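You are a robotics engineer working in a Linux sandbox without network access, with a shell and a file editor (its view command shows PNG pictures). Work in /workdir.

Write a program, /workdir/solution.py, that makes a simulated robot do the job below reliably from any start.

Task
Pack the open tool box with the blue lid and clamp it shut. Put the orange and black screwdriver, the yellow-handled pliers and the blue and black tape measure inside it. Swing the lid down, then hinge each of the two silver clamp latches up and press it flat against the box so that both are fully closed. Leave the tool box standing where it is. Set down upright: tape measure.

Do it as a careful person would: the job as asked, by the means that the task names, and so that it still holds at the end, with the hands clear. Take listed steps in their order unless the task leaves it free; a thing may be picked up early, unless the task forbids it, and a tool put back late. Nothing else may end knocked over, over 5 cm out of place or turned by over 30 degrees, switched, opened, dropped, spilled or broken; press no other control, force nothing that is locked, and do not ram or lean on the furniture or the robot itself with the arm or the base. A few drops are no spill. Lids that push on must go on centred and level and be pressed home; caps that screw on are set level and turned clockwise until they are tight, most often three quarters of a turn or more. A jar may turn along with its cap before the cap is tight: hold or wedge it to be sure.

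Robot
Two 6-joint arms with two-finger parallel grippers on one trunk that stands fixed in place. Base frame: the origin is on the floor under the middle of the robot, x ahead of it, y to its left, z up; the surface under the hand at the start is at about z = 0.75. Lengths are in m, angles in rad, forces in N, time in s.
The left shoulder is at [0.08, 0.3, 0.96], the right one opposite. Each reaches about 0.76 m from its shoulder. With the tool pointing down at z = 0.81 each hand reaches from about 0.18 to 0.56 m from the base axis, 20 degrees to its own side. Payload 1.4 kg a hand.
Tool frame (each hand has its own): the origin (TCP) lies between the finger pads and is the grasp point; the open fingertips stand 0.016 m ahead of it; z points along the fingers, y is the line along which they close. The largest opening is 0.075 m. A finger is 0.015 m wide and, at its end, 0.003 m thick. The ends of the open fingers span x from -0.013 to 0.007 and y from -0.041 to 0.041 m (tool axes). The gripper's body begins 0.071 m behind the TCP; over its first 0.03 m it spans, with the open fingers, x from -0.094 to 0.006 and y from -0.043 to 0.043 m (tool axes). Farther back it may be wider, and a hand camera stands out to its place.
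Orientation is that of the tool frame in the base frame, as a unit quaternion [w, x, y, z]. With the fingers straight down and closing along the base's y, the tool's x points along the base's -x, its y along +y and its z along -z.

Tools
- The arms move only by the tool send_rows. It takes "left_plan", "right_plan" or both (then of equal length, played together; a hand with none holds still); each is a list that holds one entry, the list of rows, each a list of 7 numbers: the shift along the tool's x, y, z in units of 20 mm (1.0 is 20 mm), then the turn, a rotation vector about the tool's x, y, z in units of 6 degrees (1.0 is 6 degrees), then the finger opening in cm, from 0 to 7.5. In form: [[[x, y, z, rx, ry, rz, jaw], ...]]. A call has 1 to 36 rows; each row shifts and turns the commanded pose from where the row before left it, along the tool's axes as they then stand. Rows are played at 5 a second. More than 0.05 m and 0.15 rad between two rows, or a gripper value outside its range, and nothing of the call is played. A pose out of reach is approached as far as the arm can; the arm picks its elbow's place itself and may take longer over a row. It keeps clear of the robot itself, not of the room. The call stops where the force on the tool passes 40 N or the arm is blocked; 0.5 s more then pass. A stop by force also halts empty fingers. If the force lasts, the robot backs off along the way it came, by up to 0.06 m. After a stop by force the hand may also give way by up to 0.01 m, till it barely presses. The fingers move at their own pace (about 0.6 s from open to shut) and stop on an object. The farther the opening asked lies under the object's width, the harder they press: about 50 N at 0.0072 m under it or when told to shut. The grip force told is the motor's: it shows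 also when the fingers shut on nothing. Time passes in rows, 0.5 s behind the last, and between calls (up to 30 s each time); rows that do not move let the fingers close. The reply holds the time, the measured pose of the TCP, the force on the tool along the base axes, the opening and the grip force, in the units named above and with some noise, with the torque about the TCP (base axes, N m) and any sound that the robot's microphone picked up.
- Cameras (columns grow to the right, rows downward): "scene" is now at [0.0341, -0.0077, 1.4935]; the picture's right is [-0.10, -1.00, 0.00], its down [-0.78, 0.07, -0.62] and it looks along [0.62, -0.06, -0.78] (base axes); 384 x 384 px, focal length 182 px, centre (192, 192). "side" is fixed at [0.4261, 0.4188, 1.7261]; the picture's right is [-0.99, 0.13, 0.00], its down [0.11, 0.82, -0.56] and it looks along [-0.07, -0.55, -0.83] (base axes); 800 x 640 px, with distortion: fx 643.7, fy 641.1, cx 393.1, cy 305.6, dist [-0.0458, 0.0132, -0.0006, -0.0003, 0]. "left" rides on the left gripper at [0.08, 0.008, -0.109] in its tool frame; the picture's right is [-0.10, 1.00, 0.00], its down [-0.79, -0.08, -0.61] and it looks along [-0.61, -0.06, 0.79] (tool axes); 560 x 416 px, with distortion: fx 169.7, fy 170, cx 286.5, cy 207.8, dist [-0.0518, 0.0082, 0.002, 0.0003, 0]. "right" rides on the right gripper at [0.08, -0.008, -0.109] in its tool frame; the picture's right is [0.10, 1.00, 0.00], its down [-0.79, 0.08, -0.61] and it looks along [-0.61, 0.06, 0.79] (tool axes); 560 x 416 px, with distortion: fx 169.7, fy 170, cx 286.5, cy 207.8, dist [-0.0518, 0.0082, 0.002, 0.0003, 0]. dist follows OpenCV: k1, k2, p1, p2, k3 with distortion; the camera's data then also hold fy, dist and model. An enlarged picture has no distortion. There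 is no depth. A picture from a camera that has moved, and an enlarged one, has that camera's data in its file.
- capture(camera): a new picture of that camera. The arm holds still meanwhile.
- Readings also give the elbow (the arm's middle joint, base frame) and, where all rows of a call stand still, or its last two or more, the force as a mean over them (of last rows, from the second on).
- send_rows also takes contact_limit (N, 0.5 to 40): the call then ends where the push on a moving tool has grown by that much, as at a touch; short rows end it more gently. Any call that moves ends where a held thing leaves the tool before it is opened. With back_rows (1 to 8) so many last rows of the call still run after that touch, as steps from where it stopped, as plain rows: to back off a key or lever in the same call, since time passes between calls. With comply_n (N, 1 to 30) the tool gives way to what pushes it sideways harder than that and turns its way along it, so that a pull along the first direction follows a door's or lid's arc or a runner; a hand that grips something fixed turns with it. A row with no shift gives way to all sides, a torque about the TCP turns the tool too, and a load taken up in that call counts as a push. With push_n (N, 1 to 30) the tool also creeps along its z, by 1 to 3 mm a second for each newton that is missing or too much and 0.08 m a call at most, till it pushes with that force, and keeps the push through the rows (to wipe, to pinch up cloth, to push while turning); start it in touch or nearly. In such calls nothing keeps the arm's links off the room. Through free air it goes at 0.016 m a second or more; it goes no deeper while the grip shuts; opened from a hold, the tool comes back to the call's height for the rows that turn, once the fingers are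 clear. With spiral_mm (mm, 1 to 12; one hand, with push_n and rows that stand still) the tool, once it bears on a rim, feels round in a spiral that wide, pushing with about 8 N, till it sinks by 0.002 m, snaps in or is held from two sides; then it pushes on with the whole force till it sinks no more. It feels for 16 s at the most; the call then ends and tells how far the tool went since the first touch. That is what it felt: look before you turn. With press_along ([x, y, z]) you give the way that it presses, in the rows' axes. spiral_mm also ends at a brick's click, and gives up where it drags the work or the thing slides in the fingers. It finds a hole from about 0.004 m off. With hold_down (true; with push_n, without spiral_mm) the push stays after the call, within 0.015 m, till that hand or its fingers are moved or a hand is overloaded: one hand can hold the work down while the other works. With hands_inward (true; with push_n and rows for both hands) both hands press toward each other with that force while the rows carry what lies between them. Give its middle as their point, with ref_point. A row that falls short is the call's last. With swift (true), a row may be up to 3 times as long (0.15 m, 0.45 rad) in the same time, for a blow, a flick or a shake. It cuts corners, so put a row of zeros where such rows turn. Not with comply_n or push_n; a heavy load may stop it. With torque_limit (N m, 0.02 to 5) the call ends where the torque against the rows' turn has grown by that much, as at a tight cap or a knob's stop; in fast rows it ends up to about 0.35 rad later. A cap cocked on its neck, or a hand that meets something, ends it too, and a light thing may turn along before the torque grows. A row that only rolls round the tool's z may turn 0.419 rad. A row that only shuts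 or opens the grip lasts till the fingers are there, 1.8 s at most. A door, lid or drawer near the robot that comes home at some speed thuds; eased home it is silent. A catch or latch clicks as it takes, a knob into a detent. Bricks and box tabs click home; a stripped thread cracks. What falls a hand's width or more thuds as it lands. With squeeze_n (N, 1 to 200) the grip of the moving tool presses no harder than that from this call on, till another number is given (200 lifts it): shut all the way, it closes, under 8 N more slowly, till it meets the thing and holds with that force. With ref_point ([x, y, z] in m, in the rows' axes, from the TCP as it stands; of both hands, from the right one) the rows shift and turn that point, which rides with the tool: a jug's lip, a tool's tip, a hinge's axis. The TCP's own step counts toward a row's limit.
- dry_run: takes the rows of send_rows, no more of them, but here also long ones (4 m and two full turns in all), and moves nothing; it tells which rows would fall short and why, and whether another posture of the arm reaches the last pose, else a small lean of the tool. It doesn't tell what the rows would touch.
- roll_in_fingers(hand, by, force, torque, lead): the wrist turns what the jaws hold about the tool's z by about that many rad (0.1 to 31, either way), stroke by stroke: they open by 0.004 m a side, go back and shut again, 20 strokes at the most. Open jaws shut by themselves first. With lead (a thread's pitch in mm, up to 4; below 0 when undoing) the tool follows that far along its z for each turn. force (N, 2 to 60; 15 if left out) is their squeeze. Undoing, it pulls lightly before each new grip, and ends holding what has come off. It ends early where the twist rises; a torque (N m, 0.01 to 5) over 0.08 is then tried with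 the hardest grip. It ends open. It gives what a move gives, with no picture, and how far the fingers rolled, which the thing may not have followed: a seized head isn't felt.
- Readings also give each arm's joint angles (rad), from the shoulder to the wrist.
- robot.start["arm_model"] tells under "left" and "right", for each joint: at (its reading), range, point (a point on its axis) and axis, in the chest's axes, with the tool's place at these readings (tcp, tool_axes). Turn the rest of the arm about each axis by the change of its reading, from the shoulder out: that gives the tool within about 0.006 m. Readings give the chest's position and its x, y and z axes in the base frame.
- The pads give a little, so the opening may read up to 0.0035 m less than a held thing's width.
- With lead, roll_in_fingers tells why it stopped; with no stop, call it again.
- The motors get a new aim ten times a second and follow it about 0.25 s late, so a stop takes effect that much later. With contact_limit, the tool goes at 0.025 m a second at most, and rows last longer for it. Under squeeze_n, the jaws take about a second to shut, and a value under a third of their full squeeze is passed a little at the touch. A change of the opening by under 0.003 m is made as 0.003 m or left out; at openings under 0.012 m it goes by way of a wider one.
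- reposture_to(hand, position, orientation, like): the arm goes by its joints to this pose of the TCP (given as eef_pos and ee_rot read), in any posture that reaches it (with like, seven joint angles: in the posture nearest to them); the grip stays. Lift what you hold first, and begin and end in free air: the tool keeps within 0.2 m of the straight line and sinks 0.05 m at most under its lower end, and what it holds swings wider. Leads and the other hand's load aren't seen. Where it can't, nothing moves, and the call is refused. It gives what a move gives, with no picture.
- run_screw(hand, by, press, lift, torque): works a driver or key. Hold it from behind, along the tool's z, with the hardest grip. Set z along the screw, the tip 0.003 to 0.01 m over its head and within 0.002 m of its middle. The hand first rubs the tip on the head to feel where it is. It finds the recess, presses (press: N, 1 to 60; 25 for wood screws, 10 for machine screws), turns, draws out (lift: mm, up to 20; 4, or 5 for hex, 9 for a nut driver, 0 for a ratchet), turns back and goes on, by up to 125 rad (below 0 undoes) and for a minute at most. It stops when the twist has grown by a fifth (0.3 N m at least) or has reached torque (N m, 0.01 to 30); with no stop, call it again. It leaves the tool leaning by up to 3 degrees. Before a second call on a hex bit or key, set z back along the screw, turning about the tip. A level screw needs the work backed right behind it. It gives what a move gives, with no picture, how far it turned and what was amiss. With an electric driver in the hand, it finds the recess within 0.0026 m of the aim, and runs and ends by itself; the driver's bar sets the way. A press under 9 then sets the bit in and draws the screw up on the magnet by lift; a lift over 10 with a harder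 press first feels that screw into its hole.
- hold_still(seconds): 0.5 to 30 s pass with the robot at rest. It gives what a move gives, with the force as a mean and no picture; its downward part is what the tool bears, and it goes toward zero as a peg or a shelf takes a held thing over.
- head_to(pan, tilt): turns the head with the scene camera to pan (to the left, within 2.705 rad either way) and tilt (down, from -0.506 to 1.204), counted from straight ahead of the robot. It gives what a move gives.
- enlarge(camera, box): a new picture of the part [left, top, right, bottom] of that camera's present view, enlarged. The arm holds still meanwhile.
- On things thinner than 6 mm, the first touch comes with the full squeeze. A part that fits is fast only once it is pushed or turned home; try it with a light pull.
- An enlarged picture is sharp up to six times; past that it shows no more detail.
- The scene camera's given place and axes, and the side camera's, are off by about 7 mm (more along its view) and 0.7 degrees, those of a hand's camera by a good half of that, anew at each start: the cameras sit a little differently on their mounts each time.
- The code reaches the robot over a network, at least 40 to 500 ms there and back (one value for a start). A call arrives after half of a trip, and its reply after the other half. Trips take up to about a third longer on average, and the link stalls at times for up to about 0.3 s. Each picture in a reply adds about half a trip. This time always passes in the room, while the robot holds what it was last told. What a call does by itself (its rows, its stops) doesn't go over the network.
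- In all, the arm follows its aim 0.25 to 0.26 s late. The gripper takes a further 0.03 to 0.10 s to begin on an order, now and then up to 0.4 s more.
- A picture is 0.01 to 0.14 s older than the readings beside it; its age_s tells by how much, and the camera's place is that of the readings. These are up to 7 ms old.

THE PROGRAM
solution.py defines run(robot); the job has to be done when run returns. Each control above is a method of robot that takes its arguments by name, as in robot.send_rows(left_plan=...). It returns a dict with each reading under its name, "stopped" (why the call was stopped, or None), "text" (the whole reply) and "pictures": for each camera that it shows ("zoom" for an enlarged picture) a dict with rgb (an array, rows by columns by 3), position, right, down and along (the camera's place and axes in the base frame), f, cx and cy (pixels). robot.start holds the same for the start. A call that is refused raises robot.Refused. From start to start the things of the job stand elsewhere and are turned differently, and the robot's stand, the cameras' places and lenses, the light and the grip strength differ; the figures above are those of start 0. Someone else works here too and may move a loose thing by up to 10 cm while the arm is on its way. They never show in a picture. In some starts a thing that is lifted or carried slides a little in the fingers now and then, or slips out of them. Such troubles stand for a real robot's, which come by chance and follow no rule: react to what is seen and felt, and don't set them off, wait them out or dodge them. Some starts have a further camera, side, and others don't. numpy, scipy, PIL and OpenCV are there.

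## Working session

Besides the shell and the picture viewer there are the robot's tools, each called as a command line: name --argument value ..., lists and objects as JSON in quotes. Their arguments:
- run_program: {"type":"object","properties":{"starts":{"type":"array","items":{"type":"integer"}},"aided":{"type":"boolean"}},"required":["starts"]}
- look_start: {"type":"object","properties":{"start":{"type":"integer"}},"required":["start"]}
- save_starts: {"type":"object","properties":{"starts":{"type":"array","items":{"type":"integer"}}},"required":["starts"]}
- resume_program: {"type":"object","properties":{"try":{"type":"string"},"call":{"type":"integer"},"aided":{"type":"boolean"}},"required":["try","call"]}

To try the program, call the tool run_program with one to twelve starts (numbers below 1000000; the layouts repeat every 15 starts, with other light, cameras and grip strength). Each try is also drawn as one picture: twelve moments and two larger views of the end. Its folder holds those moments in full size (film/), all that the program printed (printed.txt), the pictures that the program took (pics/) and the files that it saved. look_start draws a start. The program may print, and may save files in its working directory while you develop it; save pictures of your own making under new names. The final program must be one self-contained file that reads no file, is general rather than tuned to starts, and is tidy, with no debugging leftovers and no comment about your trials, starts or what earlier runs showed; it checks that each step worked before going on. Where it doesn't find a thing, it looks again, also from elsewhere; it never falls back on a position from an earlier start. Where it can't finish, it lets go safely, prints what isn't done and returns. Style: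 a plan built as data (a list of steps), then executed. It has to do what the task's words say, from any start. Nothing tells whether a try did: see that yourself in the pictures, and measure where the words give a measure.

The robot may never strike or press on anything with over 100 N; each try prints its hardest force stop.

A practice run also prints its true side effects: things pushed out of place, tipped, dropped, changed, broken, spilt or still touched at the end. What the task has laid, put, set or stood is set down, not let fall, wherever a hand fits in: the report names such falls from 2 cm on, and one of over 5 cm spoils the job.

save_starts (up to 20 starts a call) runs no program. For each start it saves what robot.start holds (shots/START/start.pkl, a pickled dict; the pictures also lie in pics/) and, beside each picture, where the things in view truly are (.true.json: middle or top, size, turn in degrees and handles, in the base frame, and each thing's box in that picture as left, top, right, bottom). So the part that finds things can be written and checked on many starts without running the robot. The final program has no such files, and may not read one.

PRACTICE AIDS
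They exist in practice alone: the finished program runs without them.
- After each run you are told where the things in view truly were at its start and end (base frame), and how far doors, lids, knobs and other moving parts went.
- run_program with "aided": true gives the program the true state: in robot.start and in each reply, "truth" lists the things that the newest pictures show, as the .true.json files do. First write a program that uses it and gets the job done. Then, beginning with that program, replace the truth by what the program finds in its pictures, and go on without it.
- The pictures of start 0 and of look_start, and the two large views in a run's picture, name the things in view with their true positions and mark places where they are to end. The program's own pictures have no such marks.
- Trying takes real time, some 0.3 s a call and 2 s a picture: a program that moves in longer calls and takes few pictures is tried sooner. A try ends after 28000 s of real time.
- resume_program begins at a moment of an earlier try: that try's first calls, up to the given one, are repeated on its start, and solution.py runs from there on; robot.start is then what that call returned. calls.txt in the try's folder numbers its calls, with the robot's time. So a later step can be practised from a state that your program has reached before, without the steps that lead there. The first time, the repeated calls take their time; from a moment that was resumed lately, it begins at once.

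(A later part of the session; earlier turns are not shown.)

```bash
cd /workdir; cat t53.py; ls; wc -l parts/*.py
```

```text
from t import *
d,p,job=rebuild('runs/039_start3/031_scene.pkl'); sc=job.scene; th=THINGS[1]
h=loadp('runs/039_start3/034_sight.pkl')[0]
a=job.arms[0]; load=Body(th.shapes[h['load'][1]],h['load'][2]); del sc.bodies[th]
w,x,y,z=[0.324, 0.261, 0.888, -0.198]; S=a.calibration.true(pose([0.5153, 0.0953, 0.9744],Rotation.from_quat([x,y,z,w]).as_matrix()))
B=sc.box; print('cal',a.calibration.base,a.calibration.offsets/DEG)
for T in (h['tool'],S):
    print((inverse(B)@T).round(3)[:3]); c,r=a.kinematics.balls(T,.014)
    D=np.array([o.distance(c)-r for o in sc.obstacles()]); i,j=np.unravel_index(D.argmin(),D.shape); print('room',D.min(),'obst',i,'ball',j,len(r),carry(inverse(B),c[j]),'margin',a.margin(T), 'arm', carry(inverse(B),c[-5:]).round(3).tolist())
print('load at stop',(carry(inverse(B),load.carried(S).balls()[0])*1e3).round()[[0,4,7,8,12,15]].tolist(), a.room(S,sc.obstacles(),.014,load))
for k in range(3):
    rest=B@shift(-.046,-.291)@turn(Z,142*DEG); goal=moved(rest@inverse(load.pose),HOVER*Z)
    path=route(a,h['tool'],goal,sc,.014,load)
    rm=a.room(path,sc.obstacles(),.014,load)
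    print('room',(rm*1e3).round().astype(int)); print((carry(inverse(B),path[:,:3,3])*1e3).round().astype(int).T)
__pycache__
a.txt
b.txt
brief.py
brief.sh
build.sh
bundle.py
cal.py
debug.py
dev.py
e1.py
e2.py
fault.py
fault1.py
fault2.py
fault3.py
fault4.py
latchset.py
lg.sh
mont.py
o1.txt
o2.txt
off.py
ov.py
parts
pics
rect.py
runs
shots
show.py
show_truth.py
solution.py
src
start0
sub.py
t.py
t10.py
t11.py
t12.py
t13.py
t14.py
t15.py
t16.py
t17.py
t18.py
t19.py
t2.py
t20.py
t21.py
t22.py
t23.py
t24.py
t25.py
t26.py
t27.py
t28.py
t29.py
t3.py
t30.py
t31.py
t32.py
t33.py
t34.py
t35.py
t36.py
t37.py
t38.py
t39.py
t4.py
t40.py
t41.py
t42.py
t43.py
t44.py
t45.py
t46.py
t47.py
t48.py
t49.py
t5.py
t50.py
t51.py
t52.py
t53.py
t6.py
t7.py
t8.py
t9.py
tapeset.pk
tapeset.py
tapev.npy
tile.py
tmp_a.png
v
v.png
    7 parts/00_head.py
  154 parts/10_geometry.py
  198 parts/20_models.py
  223 parts/30_vision.py
  124 parts/40_reach.py
  242 parts/50_arm.py
  308 parts/60_planning.py
  157 parts/70_scene.py
  301 parts/80_job.py
 1714 total
```

View /workdir/v.png

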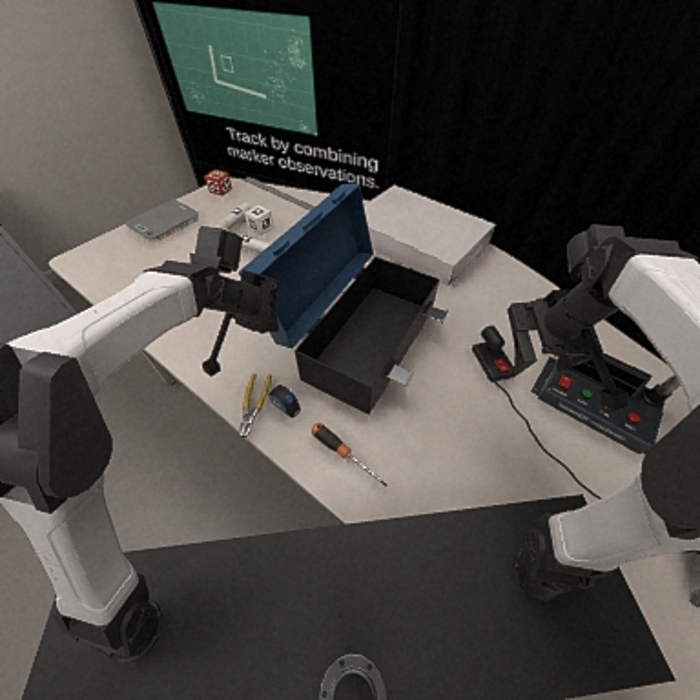

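```bash
cd /workdir; export OMP_NUM_THREADS=1 OPENBLAS_NUM_THREADS=1; sed -i 's/; del sc.bodies\[th\]/; [sc.bodies.pop(k) for k in list(sc.bodies) if k.name==th.name]; print([k.name for k in sc.bodies])/' t53.py; python3 t53.py 2>&1 | cut -c1-220; cat parts/40_reach.py
```

```text
['screwdriver', 'tape measure']
cal [-0.0066 -0.022  -0.0056] [-1.03   -0.2682 -0.4833  1.8513  1.7851 -3.729 ]
[[-0.565 -0.407  0.717 -0.25 ]
 [-0.498  0.862  0.097  0.14 ]
 [-0.658 -0.302 -0.69   0.054]]
room 0.025879327499472096 obst 4 ball 17 55 [[-0.2409  0.1534  0.1495]] margin 1.0551607643340453 arm [[-0.486, 0.02, 0.38], [-0.451, 0.051, 0.338], [-0.416, 0.082, 0.295], [-0.381, 0.113, 0.253], [-0.305, 0.181, 0.243]]
[[-0.723 -0.114  0.682 -0.183]
 [-0.167  0.986 -0.012  0.033]
 [-0.671 -0.123 -0.731  0.219]]
room 0.05206982941127547 obst 4 ball 44 55 [[-0.1876  0.0745  0.327 ]] margin 0.8892400552744635 arm [[-0.48, -0.052, 0.445], [-0.423, -0.027, 0.439], [-0.366, -0.002, 0.433], [-0.308, 0.023, 0.426], [-0.215, 0.064, 0.41
load at stop [[-103.0, 34.0, 203.0], [-183.0, 35.0, 208.0], [-258.0, 14.0, 209.0], [-124.0, -53.0, 189.0], [-196.0, -19.0, 199.0], [-254.0, 32.0, 212.0]] 0.05206982941127547
room [-1 15 30 32 31 38 37 32 29 22 29 33 39 41 40 48 63 60 63 70 81 94 90 71 61 57 57 67 69 67 60 45 33 29]
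[[-259 -263 -276 -292 -309 -321 -328 -322 -309 -292 -276 -259 -245 -237 -228 -221 -210 -198 -186 -174 -162 -150 -137 -126 -116 -105  -97  -88  -80  -74  -63  -56  -43  -33]
 [ 144  178  195  198  189  168  139  106   82   67   54   36   21    3  -15  -35  -57  -76  -95 -114 -133 -152 -170 -188 -206 -216 -232 -242 -247 -256 -265 -266 -266 -265]
 [  77   81   94  108  118  130  140  148  162  182  197  198  199  199  201  205  210  215  218  222  224  225  222  219  209  198  187  171  152  132  115   93   75   59]]
room [ -1  -1  -1   0  13  28  36  42  50  61  72  81  90  95  96  97  99 103  87  70  58  56  62  75  66  55  53  44  37  33  29]
[[-252 -250 -254 -254 -247 -240 -240 -237 -233 -232 -229 -224 -216 -208 -199 -188 -177 -164 -154 -142 -129 -118 -106  -95  -84  -73  -63  -57  -50  -43  -33]
 [ 115  104  101   93   66   49   34   22    8   -7  -24  -42  -62  -82 -102 -122 -141 -157 -174 -188 -199 -207 -215 -221 -226 -230 -238 -246 -254 -262 -265]
 [  68   90  105  126  153  169  179  185  194  206  217  226  233  239  244  245  242  239  235  224  212  197  182  165  148  131  115   98   85   73   59]]
room [ -1  -1  -1  13  27  32  36  40  46  54  61  71  78  84  88  94 103 114 102  82  63  46  34  34  45  60  74  65  58  53  44  37  29]
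[[-254 -253 -252 -248 -247 -247 -241 -238 -236 -235 -236 -230 -228 -225 -221 -215 -207 -198 -188 -177 -165 -153 -140 -127 -118 -106  -92  -80  -68  -58  -49  -41  -33]
 [ 125  101   94   70   55   38   28   18    6   -8  -26  -45  -63  -84 -106 -127 -148 -168 -187 -205 -221 -235 -248 -258 -267 -274 -280 -282 -283 -281 -277 -273 -265]
 [  69   94  128  153  167  172  177  182  189  198  205  214  222  229  236  239  241  241  239  234  226  216  204  190  174  160  147  131  117  102   87   74   59]]


# ---------------------------------------------------------------------------------------------
# Reach and clearance
# ---------------------------------------------------------------------------------------------

DOWN = facing(np.zeros(3), -Z, -X)


class Kinematics:
    """Closed-form inverse kinematics of one arm, with its sizes taken from the robot's own model."""

    def __init__(self, model, chest):
        points, axes = np.array(model['point']) + chest, np.array(model['axis'])
        tool = facing(np.array(model['tcp']) + chest, *np.array(model['tool_axes'])[[2, 0]])
        wrist = points[6] + axes[6] * dot(points[5] - points[6], axes[6])
        joints = [0, 1, 3, 4, 5, 6]
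        self.base = np.append(points[0, :2], points[1, 2])
        self.shoulder = np.linalg.norm(points[1] - self.base)
        self.upper, self.fore, self.link = np.linalg.norm(np.diff([*points[[1, 3, 4]], wrist], axis=0), axis=1)
        self.wrist = carry(inverse(tool), wrist)[0]
        self.signs = np.round([axes[0, 2], -1, -1, -1, axes[5, 0], -axes[6, 2]])
        self.zeros = np.array(model['at'])[joints] - self.signs * self.solve(tool)[0]
        self.low, self.high = np.array(model['range'])[joints].T
        self.points, self.axes, self.home = points[joints], axes[joints], np.array(model['at'])[joints]

    def solve(self, tool):
        """The joints' angles, the reach to spare, and the places of elbow, forearm's end and wrist motor."""
        wrist, z = carry(tool, self.wrist)[..., 0, :], tool[..., :3, 2]
        out = unit((wrist - self.base) * [1, 1, 0])
        across = np.cross(Z, out)
        link = unit(z - dot(z, across)[..., None] * across)
        shoulder, end = self.base + self.shoulder * out, wrist - self.link * link
        far, high = dot(end - shoulder, out), (end - shoulder)[..., 2]
        span = np.hypot(far, high)
        bend = (self.upper ** 2 + span ** 2 - self.fore ** 2) / (2 * self.upper * span)
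        upper = np.arctan2(high, far) + np.arccos(np.clip(bend, -1, 1))
        fore = np.arctan2(high - self.upper * np.sin(upper), far - self.upper * np.cos(upper))
        back = np.cross(across, link)
        angles = np.stack([np.arctan2(out[..., 1], out[..., 0]), upper, wrap(fore - upper),
                           wrap(np.arctan2(link[..., 2], dot(link, out)) - fore),
                           np.arcsin(np.clip(dot(z, across), -1, 1)),
                           np.arctan2(dot(np.cross(z, back), tool[..., :3, 0]), dot(back, tool[..., :3, 0]))], -1)
        elbow = shoulder + self.upper * (np.cos(upper)[..., None] * out + np.sin(upper)[..., None] * Z)
        return angles, self.upper + self.fore - span, np.stack([elbow, end, wrist - 0.07 * back], axis=-2)

    def joints(self, tool):
        return self.zeros + self.signs * self.solve(tool)[0]

    def margin(self, tool, offsets):
        """The room to the nearest joint limit in rad, with 0.1 m of spare reach counting as about 1 rad."""
        angles, spare, _ = self.solve(tool)
        angles = self.zeros + self.signs * angles + offsets
        return np.minimum(np.minimum(angles - self.low, self.high - angles).min(axis=-1), 10 * spare - 0.06)

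    def bent(self, tool, offsets):
        """Where the tool gets to from a pose when the joints turn on by the offsets."""
        turns = self.joints(tool) - self.home
        steps = [pose(self.points) @ pose(np.zeros(3), rotation(self.axes * angles[:, None])) @ pose(-self.points)
                 for angles in (turns + offsets, turns)]
        return np.linalg.multi_dot(steps[0]) @ inverse(np.linalg.multi_dot(steps[1])) @ tool

    def balls(self, tool, opening):
        """Centres and radii of balls that cover the hand and the forearm."""
        hand = hand_balls(opening)
        mix = np.array([[0.75, 0.25, 0], [0.5, 0.5, 0], [0.25, 0.75, 0], [0, 1, 0], [0, 0, 1]])
        centres = np.concatenate([carry(tool, hand[:, :3]), mix @ self.solve(tool)[2]], axis=-2)
        return centres, np.append(hand[:, 3], [0.045, 0.045, 0.045, 0.05, 0.045])


def hand_balls(opening):
    """Rows of (x, y, z, radius) in the tool frame; the bulky parts include a margin."""
    finger = [(0.003 - 0.001 * k, opening / 2 + radius - 0.001, z, radius, 0.003 + slant)
              for k, (z, radius, slant) in enumerate([(0.013, 0.0025, 0), (0.005, 0.0035, 0.007),
                                                      (-0.005, 0.0055, 0.015), (-0.018, 0.008, 0.025),
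                                                      (-0.035, 0.011, 0.042), (-0.058, 0.015, 0.072)])]
    fingers_ = [(x, side * y, z, radius) for side in (-1, 1) for front, y, z, radius, slant in finger
                for x in np.linspace(front, -slant, 2 + int(slant / 0.022))]
    body = [(x, y, -0.083, 0.027) for x in (-0.012, -0.044, -0.076) for y in (-0.028, 0, 0.028)]
    rest = [(-0.044, 0, -0.12, 0.04), (-0.044, 0, -0.166, 0.045), (0.015, 0, -0.125, 0.02),
            (0.05, 0, -0.125, 0.02), (0.088, 0, -0.117, 0.03)]
    return np.array(fingers_ + body + rest)


class Obstacle:
    """A cuboid to keep clear of."""

    def __init__(self, frame, xs, ys, zs):
        low, high = np.array([xs, ys, zs]).T
        self.inward, self.half = inverse(frame @ pose((low + high) / 2)), (high - low) / 2

    def distance(self, points):
        beyond = np.abs(self.inward[:3, :3] @ points.reshape(-1, 3).T + self.inward[:3, 3:]) - self.half[:, None]
        distance = np.sqrt(np.sum(np.maximum(beyond, 0) ** 2, axis=0)) + np.minimum(beyond.max(axis=0), 0)
        return distance.reshape(points.shape[:-1])


PLATFORM = (-0.07, 0.17), (-0.42, 0.42), (0.815, 0.89)


def box_obstacles(box, lid, latches):
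    return [Obstacle(box, *wall) for wall in WALLS] + [
        Obstacle(box @ lid_frame(lid), (-BOX_X, BOX_X), (-0.202, 0), (0, LID_THICK)),
        Obstacle(box @ lid_frame(lid), (-0.07, 0.07), (-0.112, -0.092), (0, 0.085))] + [
        Obstacle(box @ latch_frame(side, angle), (-0.025, 0.025), (-0.023, 0.004), (-0.005, 0.052))
        for side, angle in latches.items()]


def bounding(frame, points, give=0.0):
    return Obstacle(frame, *zip(points.min(axis=0) + give, points.max(axis=0) - give))


def body_obstacles(body, give):
    """Cuboids round a thing's coloured parts and round its others, less what it may give way by."""
    groups = [[solid.corners for solid in body.shape.solids if (solid.colour is None) == plain]
              for plain in (False, True)]
    return [bounding(body.pose, np.vstack(group), give) for group in groups if group]


def clearance(centres, radii, obstacles):
    least = np.ones(centres.shape[:-2])
    for obstacle in obstacles:
        least = np.minimum(least, (obstacle.distance(centres) - radii).min(axis=-1))
    return least
```

```bash
cd /workdir; cat parts/50_arm.py
```

```text
# ---------------------------------------------------------------------------------------------
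# The arms
# ---------------------------------------------------------------------------------------------

class Trouble(Exception):
    """Something did not go as planned. The step is taken up again from what is seen."""


class Slip(Trouble):
    """What the fingers held has left them."""


class OutOfReach(Trouble):
    """An arm has fallen short of its aim."""


class NoRoom(Trouble):
    """What lies in the box leaves no place for another thing."""


class Calibration:
    """What an arm's readings don't tell: how its base is shifted, its joints are offset and its camera sits."""

    SPREAD = np.array([0.018, 0.018, 0.007] + [0.02, 0.025, 0.025, 0.05, 0.035, 0.07] + [0.004] * 3 + [0.005] * 3)

    def __init__(self, kinematics, mount):
        self.kinematics, self.nominal_mount, self.views = kinematics, mount, []
        self.adopt(np.zeros(15))

    def adopt(self, amounts):
        self.amounts = amounts
        self.base, self.offsets, by, spin = np.split(amounts * self.SPREAD, [3, 9, 12])
        self.mount = nudged(self.nominal_mount, by, spin)

    def true(self, reading):
        return moved(self.kinematics.bent(reading, self.offsets), self.base)

    def read(self, tool):
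        return self.kinematics.bent(moved(tool, -self.base), -self.offsets)

    def add(self, fit, reading=None, frame=np.eye(4)):
        """Learns from the fit of a model of known frame; without a reading, the model is part of the hand."""
        self.views.append((fit, reading, frame))
        self.adopt(least_squares(self.misses, self.amounts, loss='soft_l1', ftol=1e-4).x)

    def misses(self, amounts):
        self.adopt(amounts)
        misses = [amounts]
        for fit, reading, frame in self.views:
            camera = self.mount if reading is None else self.true(reading) @ self.mount
            miss = fit.misses(fit.picture.camera @ inverse(camera) @ frame)
            trust = fit.clarity * (np.abs(fit.misses(fit.pose)) < 2)
            misses.append(miss * np.sqrt(trust * 25 / fit.count))
        return np.concatenate(misses)


class Arm:
    """One arm with its camera. Poses given to it are true ones: it allows for the error of its readings."""

    def __init__(self, robot, side):
        start = robot.start
        self.robot, self.side = robot, side
        self.kinematics = Kinematics(start['arm_model'][side], np.array(start['chest position']))
        self.take(start)
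        self.aim, self.jaw = self.reading, WIDE
        self.error, self.lag = np.zeros((2, 3)), np.zeros((2, 3))
        self.mount = inverse(self.reading) @ Picture(start['pictures'][side]).camera
        self.calibration, self.calibrated = Calibration(self.kinematics, self.mount), False
        self.load = None
        outward = np.sign(self.kinematics.base[1])
        self.rest = pose(self.kinematics.base + [0.29, 0.09 * outward, 0.04]) @ turn(Y, -15 * DEG) @ DOWN
        centres, radii = self.kinematics.balls(self.rest, WIDE)
        twin = centres * [1, -1, 1]
        self.twin = bounding(np.eye(4), np.vstack([twin - radii[:, None], twin + radii[:, None]]))

    def take(self, reply):
        w, x, y, z = reply[self.side + '_ee_rot']
        self.reading = pose(reply[self.side + '_eef_pos'], Rotation.from_quat([x, y, z, w]).as_matrix())
        self.opening, self.text = float(reply[self.side + '_opening']), reply.get('text', '')
        self.force = np.array(reply[self.side + '_ft_force'])

    @property
    def pose(self):
        return nudged(self.calibration.true(self.reading), *self.error)

    @property
    def body(self):
        """The other arm at rest and the robot's platform: where it is, and where the arm's own guard takes it to be."""
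        beside = shift(0.25, self.kinematics.base[1] / 2, 0.8) @ DOWN
        drift = difference(beside, self.calibration.true(beside))[0]
        return [self.twin] + [Obstacle(pose(by), *PLATFORM) for by in (self.calibration.base - 0.01 * X, drift)]

    def as_read(self, tool):
        return self.calibration.read(nudged(tool, *-self.error))

    def margin(self, tool):
        return self.kinematics.margin(moved(tool, -self.calibration.base), -self.calibration.offsets)

    def room(self, tool, obstacles, opening, load=None, ground=TABLE):
        """The least distance from the arm and a load to the robot, the obstacles and the ground.

        The fingertips may touch the ground.
        """
        centres, radii = self.kinematics.balls(tool, opening)
        tips = radii < 0.009
        if load:
            more_centres, more_radii = load.carried(tool).balls()
            centres, radii = np.concatenate([centres, more_centres], axis=-2), np.append(radii, more_radii)
            tips = np.append(tips, more_radii < 0)
        above = np.where(tips, 1, centres[..., 2] - radii - ground + 0.01).min(axis=-1)
        doubt = 0 if self.calibrated else 0.02
        return np.minimum(above, clearance(centres, radii, obstacles + self.body)) - doubt

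    def rating(self, tool, obstacles, opening, ample=0.015, crowding=0):
        """1 or more where a pose has ample reach and room, below 0 where it cannot be taken."""
        rating = self.margin(tool) / 0.25
        near = rating > -0.5
        rating[near] = np.minimum(rating[near], (self.room(tool[near], obstacles, opening) + crowding) / ample)
        return rating

    def play(self, aims, **options):
        """Sends one row for each commanded pose."""
        heard = ''
        for first in range(0, len(aims), 36):
            chunk = np.array([self.aim, *aims[first:first + 36]])
            by, spin = (np.einsum('ni,nij->nj', step, chunk[:-1, :3, :3])
                        for step in difference(chunk[:-1], chunk[1:]))
            rows = np.column_stack([by / 0.02, spin / (6 * DEG), np.full(len(by), min(100 * self.jaw, 7.5))])
            reply = self.robot.send_rows(**{self.side + '_plan': [rows.tolist()]}, **options)
            self.take(reply)
            heard += self.text
            if reply['stopped'] or 'out of reach' in self.text:
                self.aim, self.lag = self.reading, np.zeros((2, 3))
                if 'left the tool' in self.text:
                    raise Slip(f'the {self.side} hand lost what it held')
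                if 'out of reach' in self.text:
                    raise OutOfReach(f'the {self.side} arm fell short of its aim')
                raise Trouble(f'the {self.side} arm stopped: {reply["stopped"]}')
            self.aim = chunk[-1]
        self.text = heard

    def move(self, *goals, step=0.03):
        """Goes through the goals in straight lines, by at most a step in each row."""
        aims = [self.aim]
        for goal in goals:
            aims.extend(between(aims[-1], nudged(self.as_read(goal), *self.lag), step, min(0.13, 8 * step)))
        self.play(aims[1:])

    def settle(self, goal, tolerance=0.0015, rounds=4, weights=(1, 1, 1)):
        """Aims beyond the goal until the soft joints have really brought the hand there."""
        for _ in range(rounds):
            by, spin = difference(self.pose, goal)
            by = by * weights
            if np.linalg.norm(by) < tolerance and np.linalg.norm(spin) < 10 * tolerance:
                break
            self.lag = np.clip(self.lag + 0.9 * np.array([by, spin]), [[-0.03], [-0.15]], [[0.03], [0.15]])
            self.move(goal, step=0.02)

    def lower(self, goal, above=0.02):
        """Goes straight down toward a pose, and on, until the hand or its load rests on something."""
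        self.settle(moved(goal, above * Z), weights=(1, 1, 0))
        heights, forces = [self.pose[2, 3]], [self.force[2]]
        for height in np.arange(above - 0.006, -0.035, -0.006):
            aim = moved(goal, height * Z)
            self.move(aim)
            heights.append(self.pose[2, 3])
            forces.append(self.force[2])
            stalls = len(heights) > 4 and heights[-3] - heights[-1] < 0.004
            presses = len(heights) > 2 and heights[-2] - heights[-1] < 0.004 and forces[-1] > min(forces[1:]) + 7
            if stalls or presses:
                self.move(moved(aim, 0.005 * Z))
                return
            if heights[-1] > goal[2, 3] + 0.003:
                self.lag[:, :2] += 0.6 * np.array(difference(self.pose, aim))[:, :2]
        raise Trouble(f'the {self.side} hand met nothing to rest on')

    def grip(self, opening, force=200, rows=3):
        """Works the fingers. A thing that shifts as they close is not lost yet: their opening tells."""
        self.jaw = opening
        with suppress(Slip, OutOfReach):
            self.play([self.aim] * rows, squeeze_n=force)

    def holds(self, grip):
        return self.jaw == 0 and abs(self.opening - grip.width) < 0.006

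    def let_go(self, opening):
        """Opens the fingers, if there is anything between them, and rises."""
        self.load = None
        if self.opening > 0.005:
            self.grip(opening, rows=4)
        self.rise()

    def rise(self):
        self.move(moved(self.pose, 0.045 * Z), step=0.01)

    def put_down(self):
        """Sets what is still in the fingers down on whatever lies below."""
        self.grip(0, rows=4)
        if self.opening > 0.005:
            centres, radii = self.load.carried(self.pose).balls()
            height = (centres[:, 2] - radii).min() - TABLE
            self.lower(moved(self.pose, -height * Z), above=height)
        self.let_go(min(self.opening + 0.018, WIDE))

    def look(self):
        """A picture from the hand, with its camera where it is believed to be."""
        picture = Picture(self.robot.capture(camera=self.side)['pictures'][self.side])
        self.reading = picture.camera @ inverse(self.mount)
        picture.camera = self.pose @ self.calibration.mount
        return picture

    def screens(self):
        return hand_screens(self.pose, self.opening)

    def learn(self, solids, frame, screens):
        """Improves the calibration by how the fingers and a thing of known place show. Tells whether that does."""
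        picture = self.look()
        about, spins = pose(picture.eye), 4 * DEG * np.vstack([np.zeros(3), np.eye(3), -np.eye(3)])
        guesses = nudged(about, np.zeros(3), spins) @ inverse(about) @ frame
        far = best_fit(picture, solids, guesses, [0.02] * 3 + [0.1] * 3, self.screens() + screens, self.pose, 0.03)
        near = Fit(picture, fingers(self.opening), self.pose, [0.005] * 3 + [0] * 3, reach=0.01)
        if near.support > 0.7 and near.count > 20:
            self.calibration.add(near)
        shows = far.support > 0.55 and far.count > 50
        if shows:
            self.calibration.add(far, self.reading, frame)
        return shows

    def sight(self, solids, frame, screens):
        """Takes out what error is left in this posture, by how a thing of known place shows. Gives the picture."""
        self.error[:] = 0
        picture = self.look()
        fit = Fit(picture, solids, frame, [0.003] * 3 + [0.006] * 3, self.screens() + screens, self.pose, 0.015)
        if fit.support > 0.5:
            correction = frame @ inverse(fit.pose)
            self.error[:] = difference(self.pose, correction @ self.pose)
            picture.camera = correction @ picture.camera
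        elif fit.support < 0.15 and fit.count >= 40 and not self.load:
            raise Trouble(f'the {self.side} hand has lost its bearings')
        return picture
```

```bash
cd /workdir; cat parts/60_planning.py
```

```text
# ---------------------------------------------------------------------------------------------
# Planning
# ---------------------------------------------------------------------------------------------

def search(cost, bounds, count, climbers):
    """The cheapest point within the bounds that ever fewer climbers, with ever shorter steps, find."""
    low, high = np.array(bounds, float).T
    points = RANDOM.uniform(low, high, (count, len(low)))
    costs = cost(points)
    for stride, keep in zip(np.geomspace(0.15, 0.008, 14), np.geomspace(climbers, 2, 14).astype(int)):
        points = points[np.argsort(costs)[:keep], None]
        steps = RANDOM.normal(size=(keep, max(12, 3 * climbers // keep), len(low)))
        steps[:, 0] = 0
        tries = np.clip(points + stride * (high - low) * steps, low, high)
        costs = cost(tries.reshape(-1, len(low))).reshape(keep, -1)
        points, costs = tries[np.arange(keep), costs.argmin(axis=1)], costs.min(axis=1)
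    return points[costs.argmin()]


def shortfall(*ratings):
    """A cost that grows as ratings fall below ample."""
    return sum(np.maximum(1.4 - rating, 0) ** 2 for rating in ratings)


def span(first, second):
    """How far apart two poses are, with a turn of 1 rad counting as 0.17 m."""
    by, spin = difference(first, second)
    return np.sqrt(dot(by, by) + 0.17 ** 2 * dot(spin, spin))


def evenly(path, spacing):
    """The same path with poses that are all about a given span apart."""
    marks = np.append(0, span(path[:-1], path[1:]).cumsum())
    places = np.interp(np.linspace(0, marks[-1], 4 + int(marks[-1] / spacing)), marks, np.arange(len(path)))
    last = np.minimum(places.astype(int), len(path) - 2)
    return nudged(path[last], *((places - last)[:, None] * step for step in difference(path[last], path[last + 1])))


def eased(path, strain):
    """A path as an elastic band: its poses move, by turns, to where they are less strained."""
    for stride in np.geomspace(0.012, 0.002, 30):
        for first in (1, 2):
            free = np.arange(first, len(path) - 1, 2)
            steps = stride * RANDOM.normal(size=(12, len(free), 6))
            steps[0] = 0
            tries = nudged(path[free], steps[..., :3], 6 * steps[..., 3:])
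            tension = sum((span(tries, path[free + side]) / 0.036) ** 4 for side in (-1, 1))
            path[free] = tries[(strain(tries) + tension).argmin(axis=0), np.arange(len(free))]
    return path


def route(arm, start, goal, scene, opening, load=None, but=None):
    """Poses that lead from start to goal: up and out, across above the table's clutter, down and in.

    A load keeps away from the table's edge, so that it could not fall to the floor.
    """
    obstacles, share = scene.obstacles(but), np.linspace(0, 1, 16)[1:, None]

    def paths(points):
        first, last = (nudged(end, part[:, :3], part[:, 3:] @ np.eye(3)[:2])[:, None]
                       for end, part in ((start, points[:, :5]), (goal, points[:, 5:10])))
        by, spin = difference(first, last)
        long_way, turned = points[:, None, 13:14] > 0.8, share ** np.exp(points[:, None, 14:])
        spin = spin * np.where(long_way, 1 - 2 * np.pi / np.linalg.norm(spin + 1e-9, axis=2, keepdims=True), 1)
        across = nudged(first, share * by + np.sin(np.pi * share) * points[:, None, 10:13], turned * spin)
        legs = [nudged(a, *(share[2::3] * d for d in difference(a, b))) for a, b in ((start, first), (last, goal))]
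        return np.concatenate([np.broadcast_to(start, first.shape), legs[0], across, legs[1]], axis=1)

    def strain(poses):
        away = np.min([np.linalg.norm((poses - end)[..., :2, 3], axis=-1) for end in (start, goal)], axis=0)
        ground = TABLE + np.clip(away - 0.03, 0, 0.07)
        room = np.minimum(arm.room(poses, obstacles, opening, load, ground[..., None]), poses[..., 2, 3] - ground)
        costs = shortfall(arm.margin(poses) / 0.15, room / 0.025) + 4 * shortfall(room / 0.01)
        if load:
            middle = load.carried(poses).balls()[0].mean(axis=-2)
            bounce = 0.07 + 0.25 * (middle[..., 2] - TABLE)
            costs += caution * np.maximum(bounce - scene.table_around(middle), 0) ** 2
        return costs

    def cost(points):
        poses = paths(points)
        poses, spans = poses[:, 1:], span(poses[:, :-1], poses[:, 1:])
        return (strain(poses) * (1 + spans / 0.03) / 2 + 12 * spans).sum(axis=1)

    via = [(-0.06, 0.06), (-0.06, 0.06), (0, 0.2), (-0.35, 0.35), (-0.35, 0.35)]
    bounds = via + via + [(-0.12, 0.12), (-0.12, 0.12), (0, 0.12), (0, 1), (-1.2, 1.2)]
    for climbers, caution in ((24 if load else 12, 600), (24, 300), (48, 100)):
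        path = paths(search(cost, bounds, 25 * climbers, climbers)[None])[0]
        path = eased(evenly(path, 0.025), strain)
        poses = evenly(path, 0.008)
        spares = (arm.margin(poses) - 0.03, 0.02), (arm.room(poses, obstacles, opening, load), 0.005)
        if all(spare.min() > min(spare[[0, -1]].min() - leeway, 0) for spare, leeway in spares):
            return path[1:]
    raise Trouble(f'there is no clear way for the {arm.side} arm')


def plan_views(arm, box, solids, obstacles, count):
    """A round of roomy poses from which the hand's camera sees the box, in postures as unlike as can be."""
    spots, pitch, roll, spin = np.split(RANDOM.uniform(
        [-0.36, -0.3, 0.1, -0.9, -0.7, -2.5], [0.2, 0.15, 0.33, 0.3, 0.7, 2.5], (20000, 6)), [3, 4, 5], axis=1)
    tools = pose(carry(box, spots)) @ turn(Y, pitch[:, 0]) @ turn(X, roll[:, 0]) @ turn(Z, spin[:, 0]) @ DOWN
    corners = np.vstack([solid.corners for solid in solids[:2]])
    right, down, along = np.moveaxis(carry(inverse(tools @ arm.mount) @ box, corners), -1, 0)
    in_view = (np.abs(right) < 1.5 * along) & (down < 0.5 * along) & (down > -1.15 * along)
    tools = tools[(in_view.mean(axis=1) > 0.8) & (arm.margin(tools) > 0.3) & (tools[:, 0, 3] > 0.28)]
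    tools = np.array([arm.pose, *tools[arm.room(tools, obstacles, WIDE) > 0.04]])
    if len(tools) <= count:
        raise Trouble(f'the {arm.side} arm has too few places to look from')
    joints = arm.kinematics.joints(tools) * [2, 2, 2, 1, 1, 0.5]
    apart = np.linalg.norm(joints - joints[:, None], axis=2)
    chosen = [0, 1 + apart[0, 1:].argmin()]
    while len(chosen) <= count:
        chosen.append(1 + apart[chosen[1:], 1:].min(axis=0).argmax())
    for k in range(1, count):
        chosen[k:] = sorted(chosen[k:], key=apart[chosen[k - 1]].__getitem__)
    return tools[chosen[1:]]


def grasps(shape, grip, points):
    """The tool's pose from a grip's spot as it closes, and as it holds, from (flip, tilt, lean, twist, along)."""
    flip, tilt, lean, twist, along = points[:, :5].T
    height, hand = grip.spot[2, 3], turn(Y, grip.slant + tilt) @ turn(Z, flip) @ shift(z=0.016) @ DOWN
    if shape.boxy:
        # Flat sides line up with the pads, so the closing fingers rock the thing onto its outer edge.
        edge = shift(y=-np.sign(lean) * grip.width / 2, z=-height)
        return shift(along) @ edge @ turn(X, lean) @ inverse(edge) @ hand, shift(along) @ hand
    # The lower fingertip goes down to the table, and the closing fingers take out all but a little of the twist.
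    depth = height - 0.005 * np.abs(np.sin(tilt)) - grip.opening / 2 * np.abs(np.sin(lean))
    hand = turn(X, lean) @ shift(z=-depth / np.cos(lean)) @ hand
    return [shift(along) @ turn(Z, angle) @ hand for angle in (twist, np.clip(twist, -8 * DEG, 8 * DEG))]


@dataclass
class Transfer:
    """A way to move a thing."""
    arm: Arm
    grip: Grip
    load: Body           # the thing in the tool's frame, once it is held
    grasp: np.ndarray    # the tool's pose, from the grip's spot, as the fingers close
    release: np.ndarray  # the tool's pose as they open
    rating: float
    cost: float


def plan_transfer(thing, body, grip, arm, flip, tilt, obstacles, area, bounds, merit):
    """The best grasp of a body, together with a resting pose within bounds in the area's frame.

    tilt: bounds of the hand's tilt, as shares of what the grip allows. For a body without a pose, any grasp will do.
    merit(resting) gives a further rating and a cost.
    """
    limits = [(flip, flip), grip.tilt * np.array(tilt), *((-most, most) for most in grip.leeway),
              *bounds, (-4, 4), (-grip.rock, grip.rock)]
    dislikes = np.array([0, 0.25, 0.1, 0.25, 0.1, 0, 0, 0, 0.05])
    dislikes /= np.array([1, grip.tilt, *grip.leeway, 1, 1, 1, grip.rock]) ** 2 + 1e-12
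    outcome = thing.shapes[grip.outcome]
    lifts = shift(z=HOVER * np.arange(3))[:, None]

    def judge(points):
        grasp, held = grasps(body.shape, grip, points)
        x, y, yaw, rock = points[:, 5:].T
        resting = Body(outcome, area @ shift(x, y) @ turn(Z, yaw))
        rocked = grip.seat @ turn(X, rock)
        centres, radii = Body(outcome, rocked @ inverse(grip.seat)).balls()
        sink = (outcome.balls[:, 2] - radii).min() - (centres[..., 2] - radii).min(axis=1)
        release = shift(z=sink) @ resting.pose @ rocked @ held
        rest_rating, rest_cost = merit(resting)
        ratings = [(arm.rating(lifts @ release, obstacles, grip.loose) + [[0], [0], [0.3]]).min(axis=0),
                   clearance(*resting.carried(lifts).balls(), obstacles).min(axis=0) / 0.015,
                   arm.margin(moved(release, 0.12 * Z)) / 0.25 + 0.7, rest_rating]
        if body.pose is not None:
            ample = 0.006 if body.shape.boxy else 0.015
            tools = body.pose @ grip.spot @ np.array([grasp, grip.above @ grasp])
            ratings.append(arm.rating(tools, obstacles, grip.opening, ample, grip.crowding).min(axis=0))
        cost = shortfall(*ratings) + points ** 2 @ dislikes + (sink / 0.03) ** 2 + rest_cost + grip.drawback
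        return inverse(grip.seat @ held), grasp, release, np.min(ratings, axis=0), cost

    best = search(lambda points: judge(points)[-1], limits, count=6000, climbers=120)
    in_hand, *others = (value[0] for value in judge(best[None]))
    return Transfer(arm, grip, Body(outcome, in_hand), *others)


def first_workable(transfers, thing, scene):
    """The first of the transfers that is within reach and has clear ways to the thing and on with it."""
    for transfer in transfers:
        arm, grip = transfer.arm, transfer.grip
        above = scene.bodies[thing].pose @ grip.spot @ grip.above @ transfer.grasp
        if transfer.rating > 0:
            with suppress(Trouble):
                route(arm, arm.rest, above, scene, grip.opening)
                route(arm, above, moved(transfer.release, HOVER * Z), scene, grip.width, transfer.load, thing)
                return transfer
    return None


def plan_packing(arms, thing, scene, later, setbacks, untouched):
    """A transfer into the box or, where no grasp serves both ends, to the table for a better grasp.

    later: the things whose berths are to stay free. setbacks: the arms and grips that have gone wrong with it.
    An untouched thing may also be set down again close to where it lies.
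    """
    body, obstacles, box = scene.bodies[thing], scene.obstacles(thing), scene.box
    reserved = [Obstacle(box, *other.berth, (-RIM, RIM)) for other in later]

    def options(start, grips, area, stretches, merit, tilts=((-1, 1),)):
        transfers = [plan_transfer(thing, start, grip, arm, flip, tilt, obstacles, area, bounds, merit)
                     for grip, arm, flip, tilt, bounds in product(grips, arms, (0, np.pi), tilts, stretches)]
        for transfer in transfers:
            transfer.cost += 0.5 * setbacks.count((transfer.arm, transfer.grip))
        return sorted(transfers, key=lambda transfer: transfer.cost)

    def in_box(resting):
        centres, radii = resting.balls()
        off_berth = (centres.mean(axis=1) - carry(box, [*np.mean(thing.berth, axis=1), 0]))[:, :2]
        within = -(scene.beyond_walls(centres) + radii).max(axis=1)
        rating = np.minimum(1.2 + clearance(centres, radii, reserved) / 0.02, within / 0.015)
        return rating, 40 * dot(off_berth, off_berth)

    floor, inside = box @ shift(z=WALL), [[(-BOX_X, BOX_X), (-BOX_Y, BOX_Y)]]
    packing_grips = [grip for grip in body.shape.grips if grip.outcome == 0]
    direct = first_workable(options(body, packing_grips, floor, inside, in_box), thing, scene)
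    if direct and direct.rating > 0.5 and direct.cost < 2:
        return direct

    @cache
    def ways_on(shape):
        """Grasps by which a thing on the table could be stood up or, if it need not be, be packed."""
        if shape.fallen:
            return options(Body(shape, None), shape.grips[:1], box, [in_front], on_table)
        tilts = (-1, -0.5), (-0.25, 0.25), (0.5, 1)
        return options(Body(shape, None), shape.grips[:1], floor, inside, in_box, tilts)[:8]

    def on_table(resting):
        sequels = ways_on(resting.shape if resting.shape.fallen else thing.shapes[0])
        grip = resting.shape.grips[0]
        spots = resting.pose @ grip.spot @ np.array([np.eye(4), grip.above])[:, None]
        onward = [np.minimum(sequel.rating, sequel.arm.rating(spots @ sequel.grasp, obstacles, WIDE).min(axis=0))
                  - (sequel.cost - sequels[0].cost) for sequel in sequels]
        centres, radii = resting.balls()
        return np.minimum(np.max(onward, axis=0), 0.4 + (scene.table_around(centres) - radii).min(axis=1) / 0.03), 0

    ideal = ways_on(thing.shapes[0])[0]
    if direct and direct.cost < ideal.cost + 0.7:
        return direct
    if not direct and ideal.rating < 0.1:
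        raise NoRoom(f'there is no room in the box for the {thing.name}')
    in_front = [(-0.26, 0.12), (-0.32, -0.13)]
    close_by = carry(inverse(box), body.pose[:3, 3])[0, :2, None] + [-0.08, 0.08]
    stretches = [in_front, close_by] if untouched and not scene.inside(thing) else [in_front]
    staged = first_workable(options(body, body.shape.grips, box, stretches, on_table), thing, scene)
    if not (direct or staged):
        raise Trouble(f'there is no way to move the {thing.name}')
    return staged if staged and (not direct or staged.cost + 0.7 < direct.cost) else direct


def plan_sweep(arms, poses, choices, bounds, obstacles, opening):
    """The arm and the run of poses, from a family poses(points), that has most reach and room.

    A point begins with one of the choices; its other numbers lie within bounds, best in their middle.
    """
    def best(arm, choice):
        def cost(points):
            off_middle = (points[:, len(choice):] - np.mean(bounds, axis=1)) / np.ptp(bounds, axis=1)
            return shortfall(arm.rating(poses(points), obstacles, opening).min(axis=1)) + dot(off_middle, off_middle)

        point = search(cost, [*zip(choice, choice), *bounds], count=100, climbers=4)[None]
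        return cost(point)[0], arm, poses(point)[0]

    _, arm, sweep = min((best(arm, choice) for arm in arms for choice in choices), key=lambda option: option[0])
    if arm.rating(sweep, obstacles, opening).min() < 0:
        raise Trouble('neither arm can get there')
    return arm, sweep


def by_fingertip(tip, flip):
    """The pose of a wide open hand whose lower fingertip has a given pose, with y toward the upper one."""
    return tip @ shift(0, WIDE / 2, -0.016) @ turn(Z, flip)


def lid_sweep(box, lid, points):
    """Open fingers astride an end of the lid, from its angle down, from (end, flip, slant, dip, radius).

    The lid comes to rest on the lower finger, whose tip ends just above the box's rim.
    """
    end, flip, slant, dip, radius = points.T[..., None]
    gap = (WIDE - LID_THICK) / 2
    angles = np.linspace(lid, (gap + 0.004) / radius[:, 0], 13, axis=1)
    spot = shift(end * (BOX_X - 0.02), -radius, -gap) @ turn(Z, np.pi / 2 + end * (np.pi / 2 - slant))
    tips = lid_frame(angles) @ spot @ turn(Y, dip * np.cos(angles)) @ facing(np.zeros(3), X, Y)
    return box @ by_fingertip(tips, flip)


def lifting_sweep(box, side, latch, points):
    """A pinch on the edges of a latch that swings it up, from (flip, first pitch, last pitch, yaw)."""
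    flip, first, last, yaw = points.T[..., None]
    share = np.linspace(0, 1, 7)
    spots = carry(latch_frame(side, latch + share * (LATCH_RAISED - latch)), [0, -0.0095, 0.045])[:, 0]
    return (box @ pose(spots) @ turn(Z, yaw) @ turn(-X, first + share * (last - first))
            @ facing(-0.007 * Y, Y, -Z) @ turn(Z, flip))


def clamping_sweep(box, side, points):
    """The lower fingertip slides in under a raised latch's lip while the upper one goes over the lid."""
    flip, pitch = points.T[..., None]
    ys, zs, flatter = np.array([(-0.175, 0.114, 5), (-0.148, 0.114, 5), (-0.134, 0.12, 5), (-0.119, 0.128, 0)]).T
    tips = shift(side * LATCH_X, ys, zs) @ turn(-X, pitch - flatter * DEG) @ facing(np.zeros(3), Y, -X)
    return box @ by_fingertip(tips, flip)
```

```bash
cd /workdir; sed -n 118,136p runs/039_start3/calls.txt | cut -c1-260; ls runs/040_start3 runs/040_start3/film runs/039_start3/film; grep -n "pliers" runs/039_start3/log.txt | cut -c1-220 | tail -30
```

```text
118 312.7 s send_rows
119 313.6 s send_rows
120 314.5 s send_rows
121 315.4 s send_rows
122 316.2 s send_rows
123 317.1 s send_rows
124 318.0 s send_rows
125 318.9 s send_rows
126 319.7 s send_rows
127 322.6 s send_rows
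128 323.9 s send_rows
129 325.7 s send_rows
130 326.8 s send_rows
131 327.0 s capture
132 332.4 s send_rows
133 333.8 s send_rows
134 335.5 s send_rows
135 340.4 s send_rows
136 342.3 s send_rows
runs/039_start3/film:
00_0s.png
01_16s.png
02_56s.png
03_77s.png
04_96s.png
05_122s.png
06_170s.png
07_200s.png
08_262s.png
09_340s.png
10_444s.png
11_502s.png

runs/040_start3:
calls.txt
film
film.png
pics
printed.txt
solution.py

runs/040_start3/film:
00_0s.png
01_26s.png
02_44s.png
03_69s.png
04_91s.png
05_103s.png
06_130s.png
07_161s.png
08_190s.png
09_249s.png
10_306s.png
11_333s.png
9:[8 8s]   find pliers True sup 0.93 n 76 (0, '[-228  194    0] y-89')
14:[9 8s]   find pliers True sup 0.92 n 76 (0, '[-229  194    0] y-89')
28:[26 71s]   find pliers True sup 0.93 n 76 (0, '[-228  194    0] y-89')
33:[27 71s]   find pliers True sup 0.92 n 76 (0, '[-228  194    0] y-89')
47:[44 130s]   find pliers True sup 0.91 n 76 (0, '[-228  195    0] y-89')
52:[45 130s]   find pliers True sup 0.92 n 76 (0, '[-228  194    0] y-89')
71:[85 200s]   find pliers True sup 0.94 n 36 (1, '[-180  172    0] y-139')
74:[85 200s] ===== put the pliers in the box
75:[85 200s] PLAN pliers grip 2 left rating 0.88 z [-0.63  0.35 -0.69] y [ 0.05 -0.87 -0.49] rest [-129 -309    0] y149
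85:>> While trying to put the pliers in the box: the left hand lost what it held.
91:[111 272s]   find pliers True sup 0.94 n 65 (0, '[-240  124    0] y-166')
93:[111 272s] ===== put the pliers in the box
94:[111 272s] PLAN pliers grip 1 left rating 0.88 z [-0.7   0.21 -0.68] y [ 0.01 -0.95 -0.31] rest [ -46 -291    0] y142
104:>> While trying to put the pliers in the box: the left hand lost what it held.
110:[137 342s]   find pliers True sup 0.93 n 92 (0, '[-319  156    0] y-156')
112:[137 342s] ===== put the pliers in the box
113:[137 342s] PLAN pliers grip 1 left rating 1.24 z [-0.42  0.07 -0.91] y [-0.03 -1.   -0.06] rest [-259 -212    0] y102
130:[174 427s]   find pliers True sup 0.96 n 98 (6, '[-260 -207    0] y97')
132:[174 427s] ===== put the pliers in the box
133:[174 427s] PLAN pliers grip 0 right rating 1.29 z [ 0.64  0.02 -0.77] y [-0.02  1.    0.01] rest [16 -1  5] y8
150:[218 502s]   find pliers True sup 1.00 n 79 (0, '[24  2  4] y13')
```

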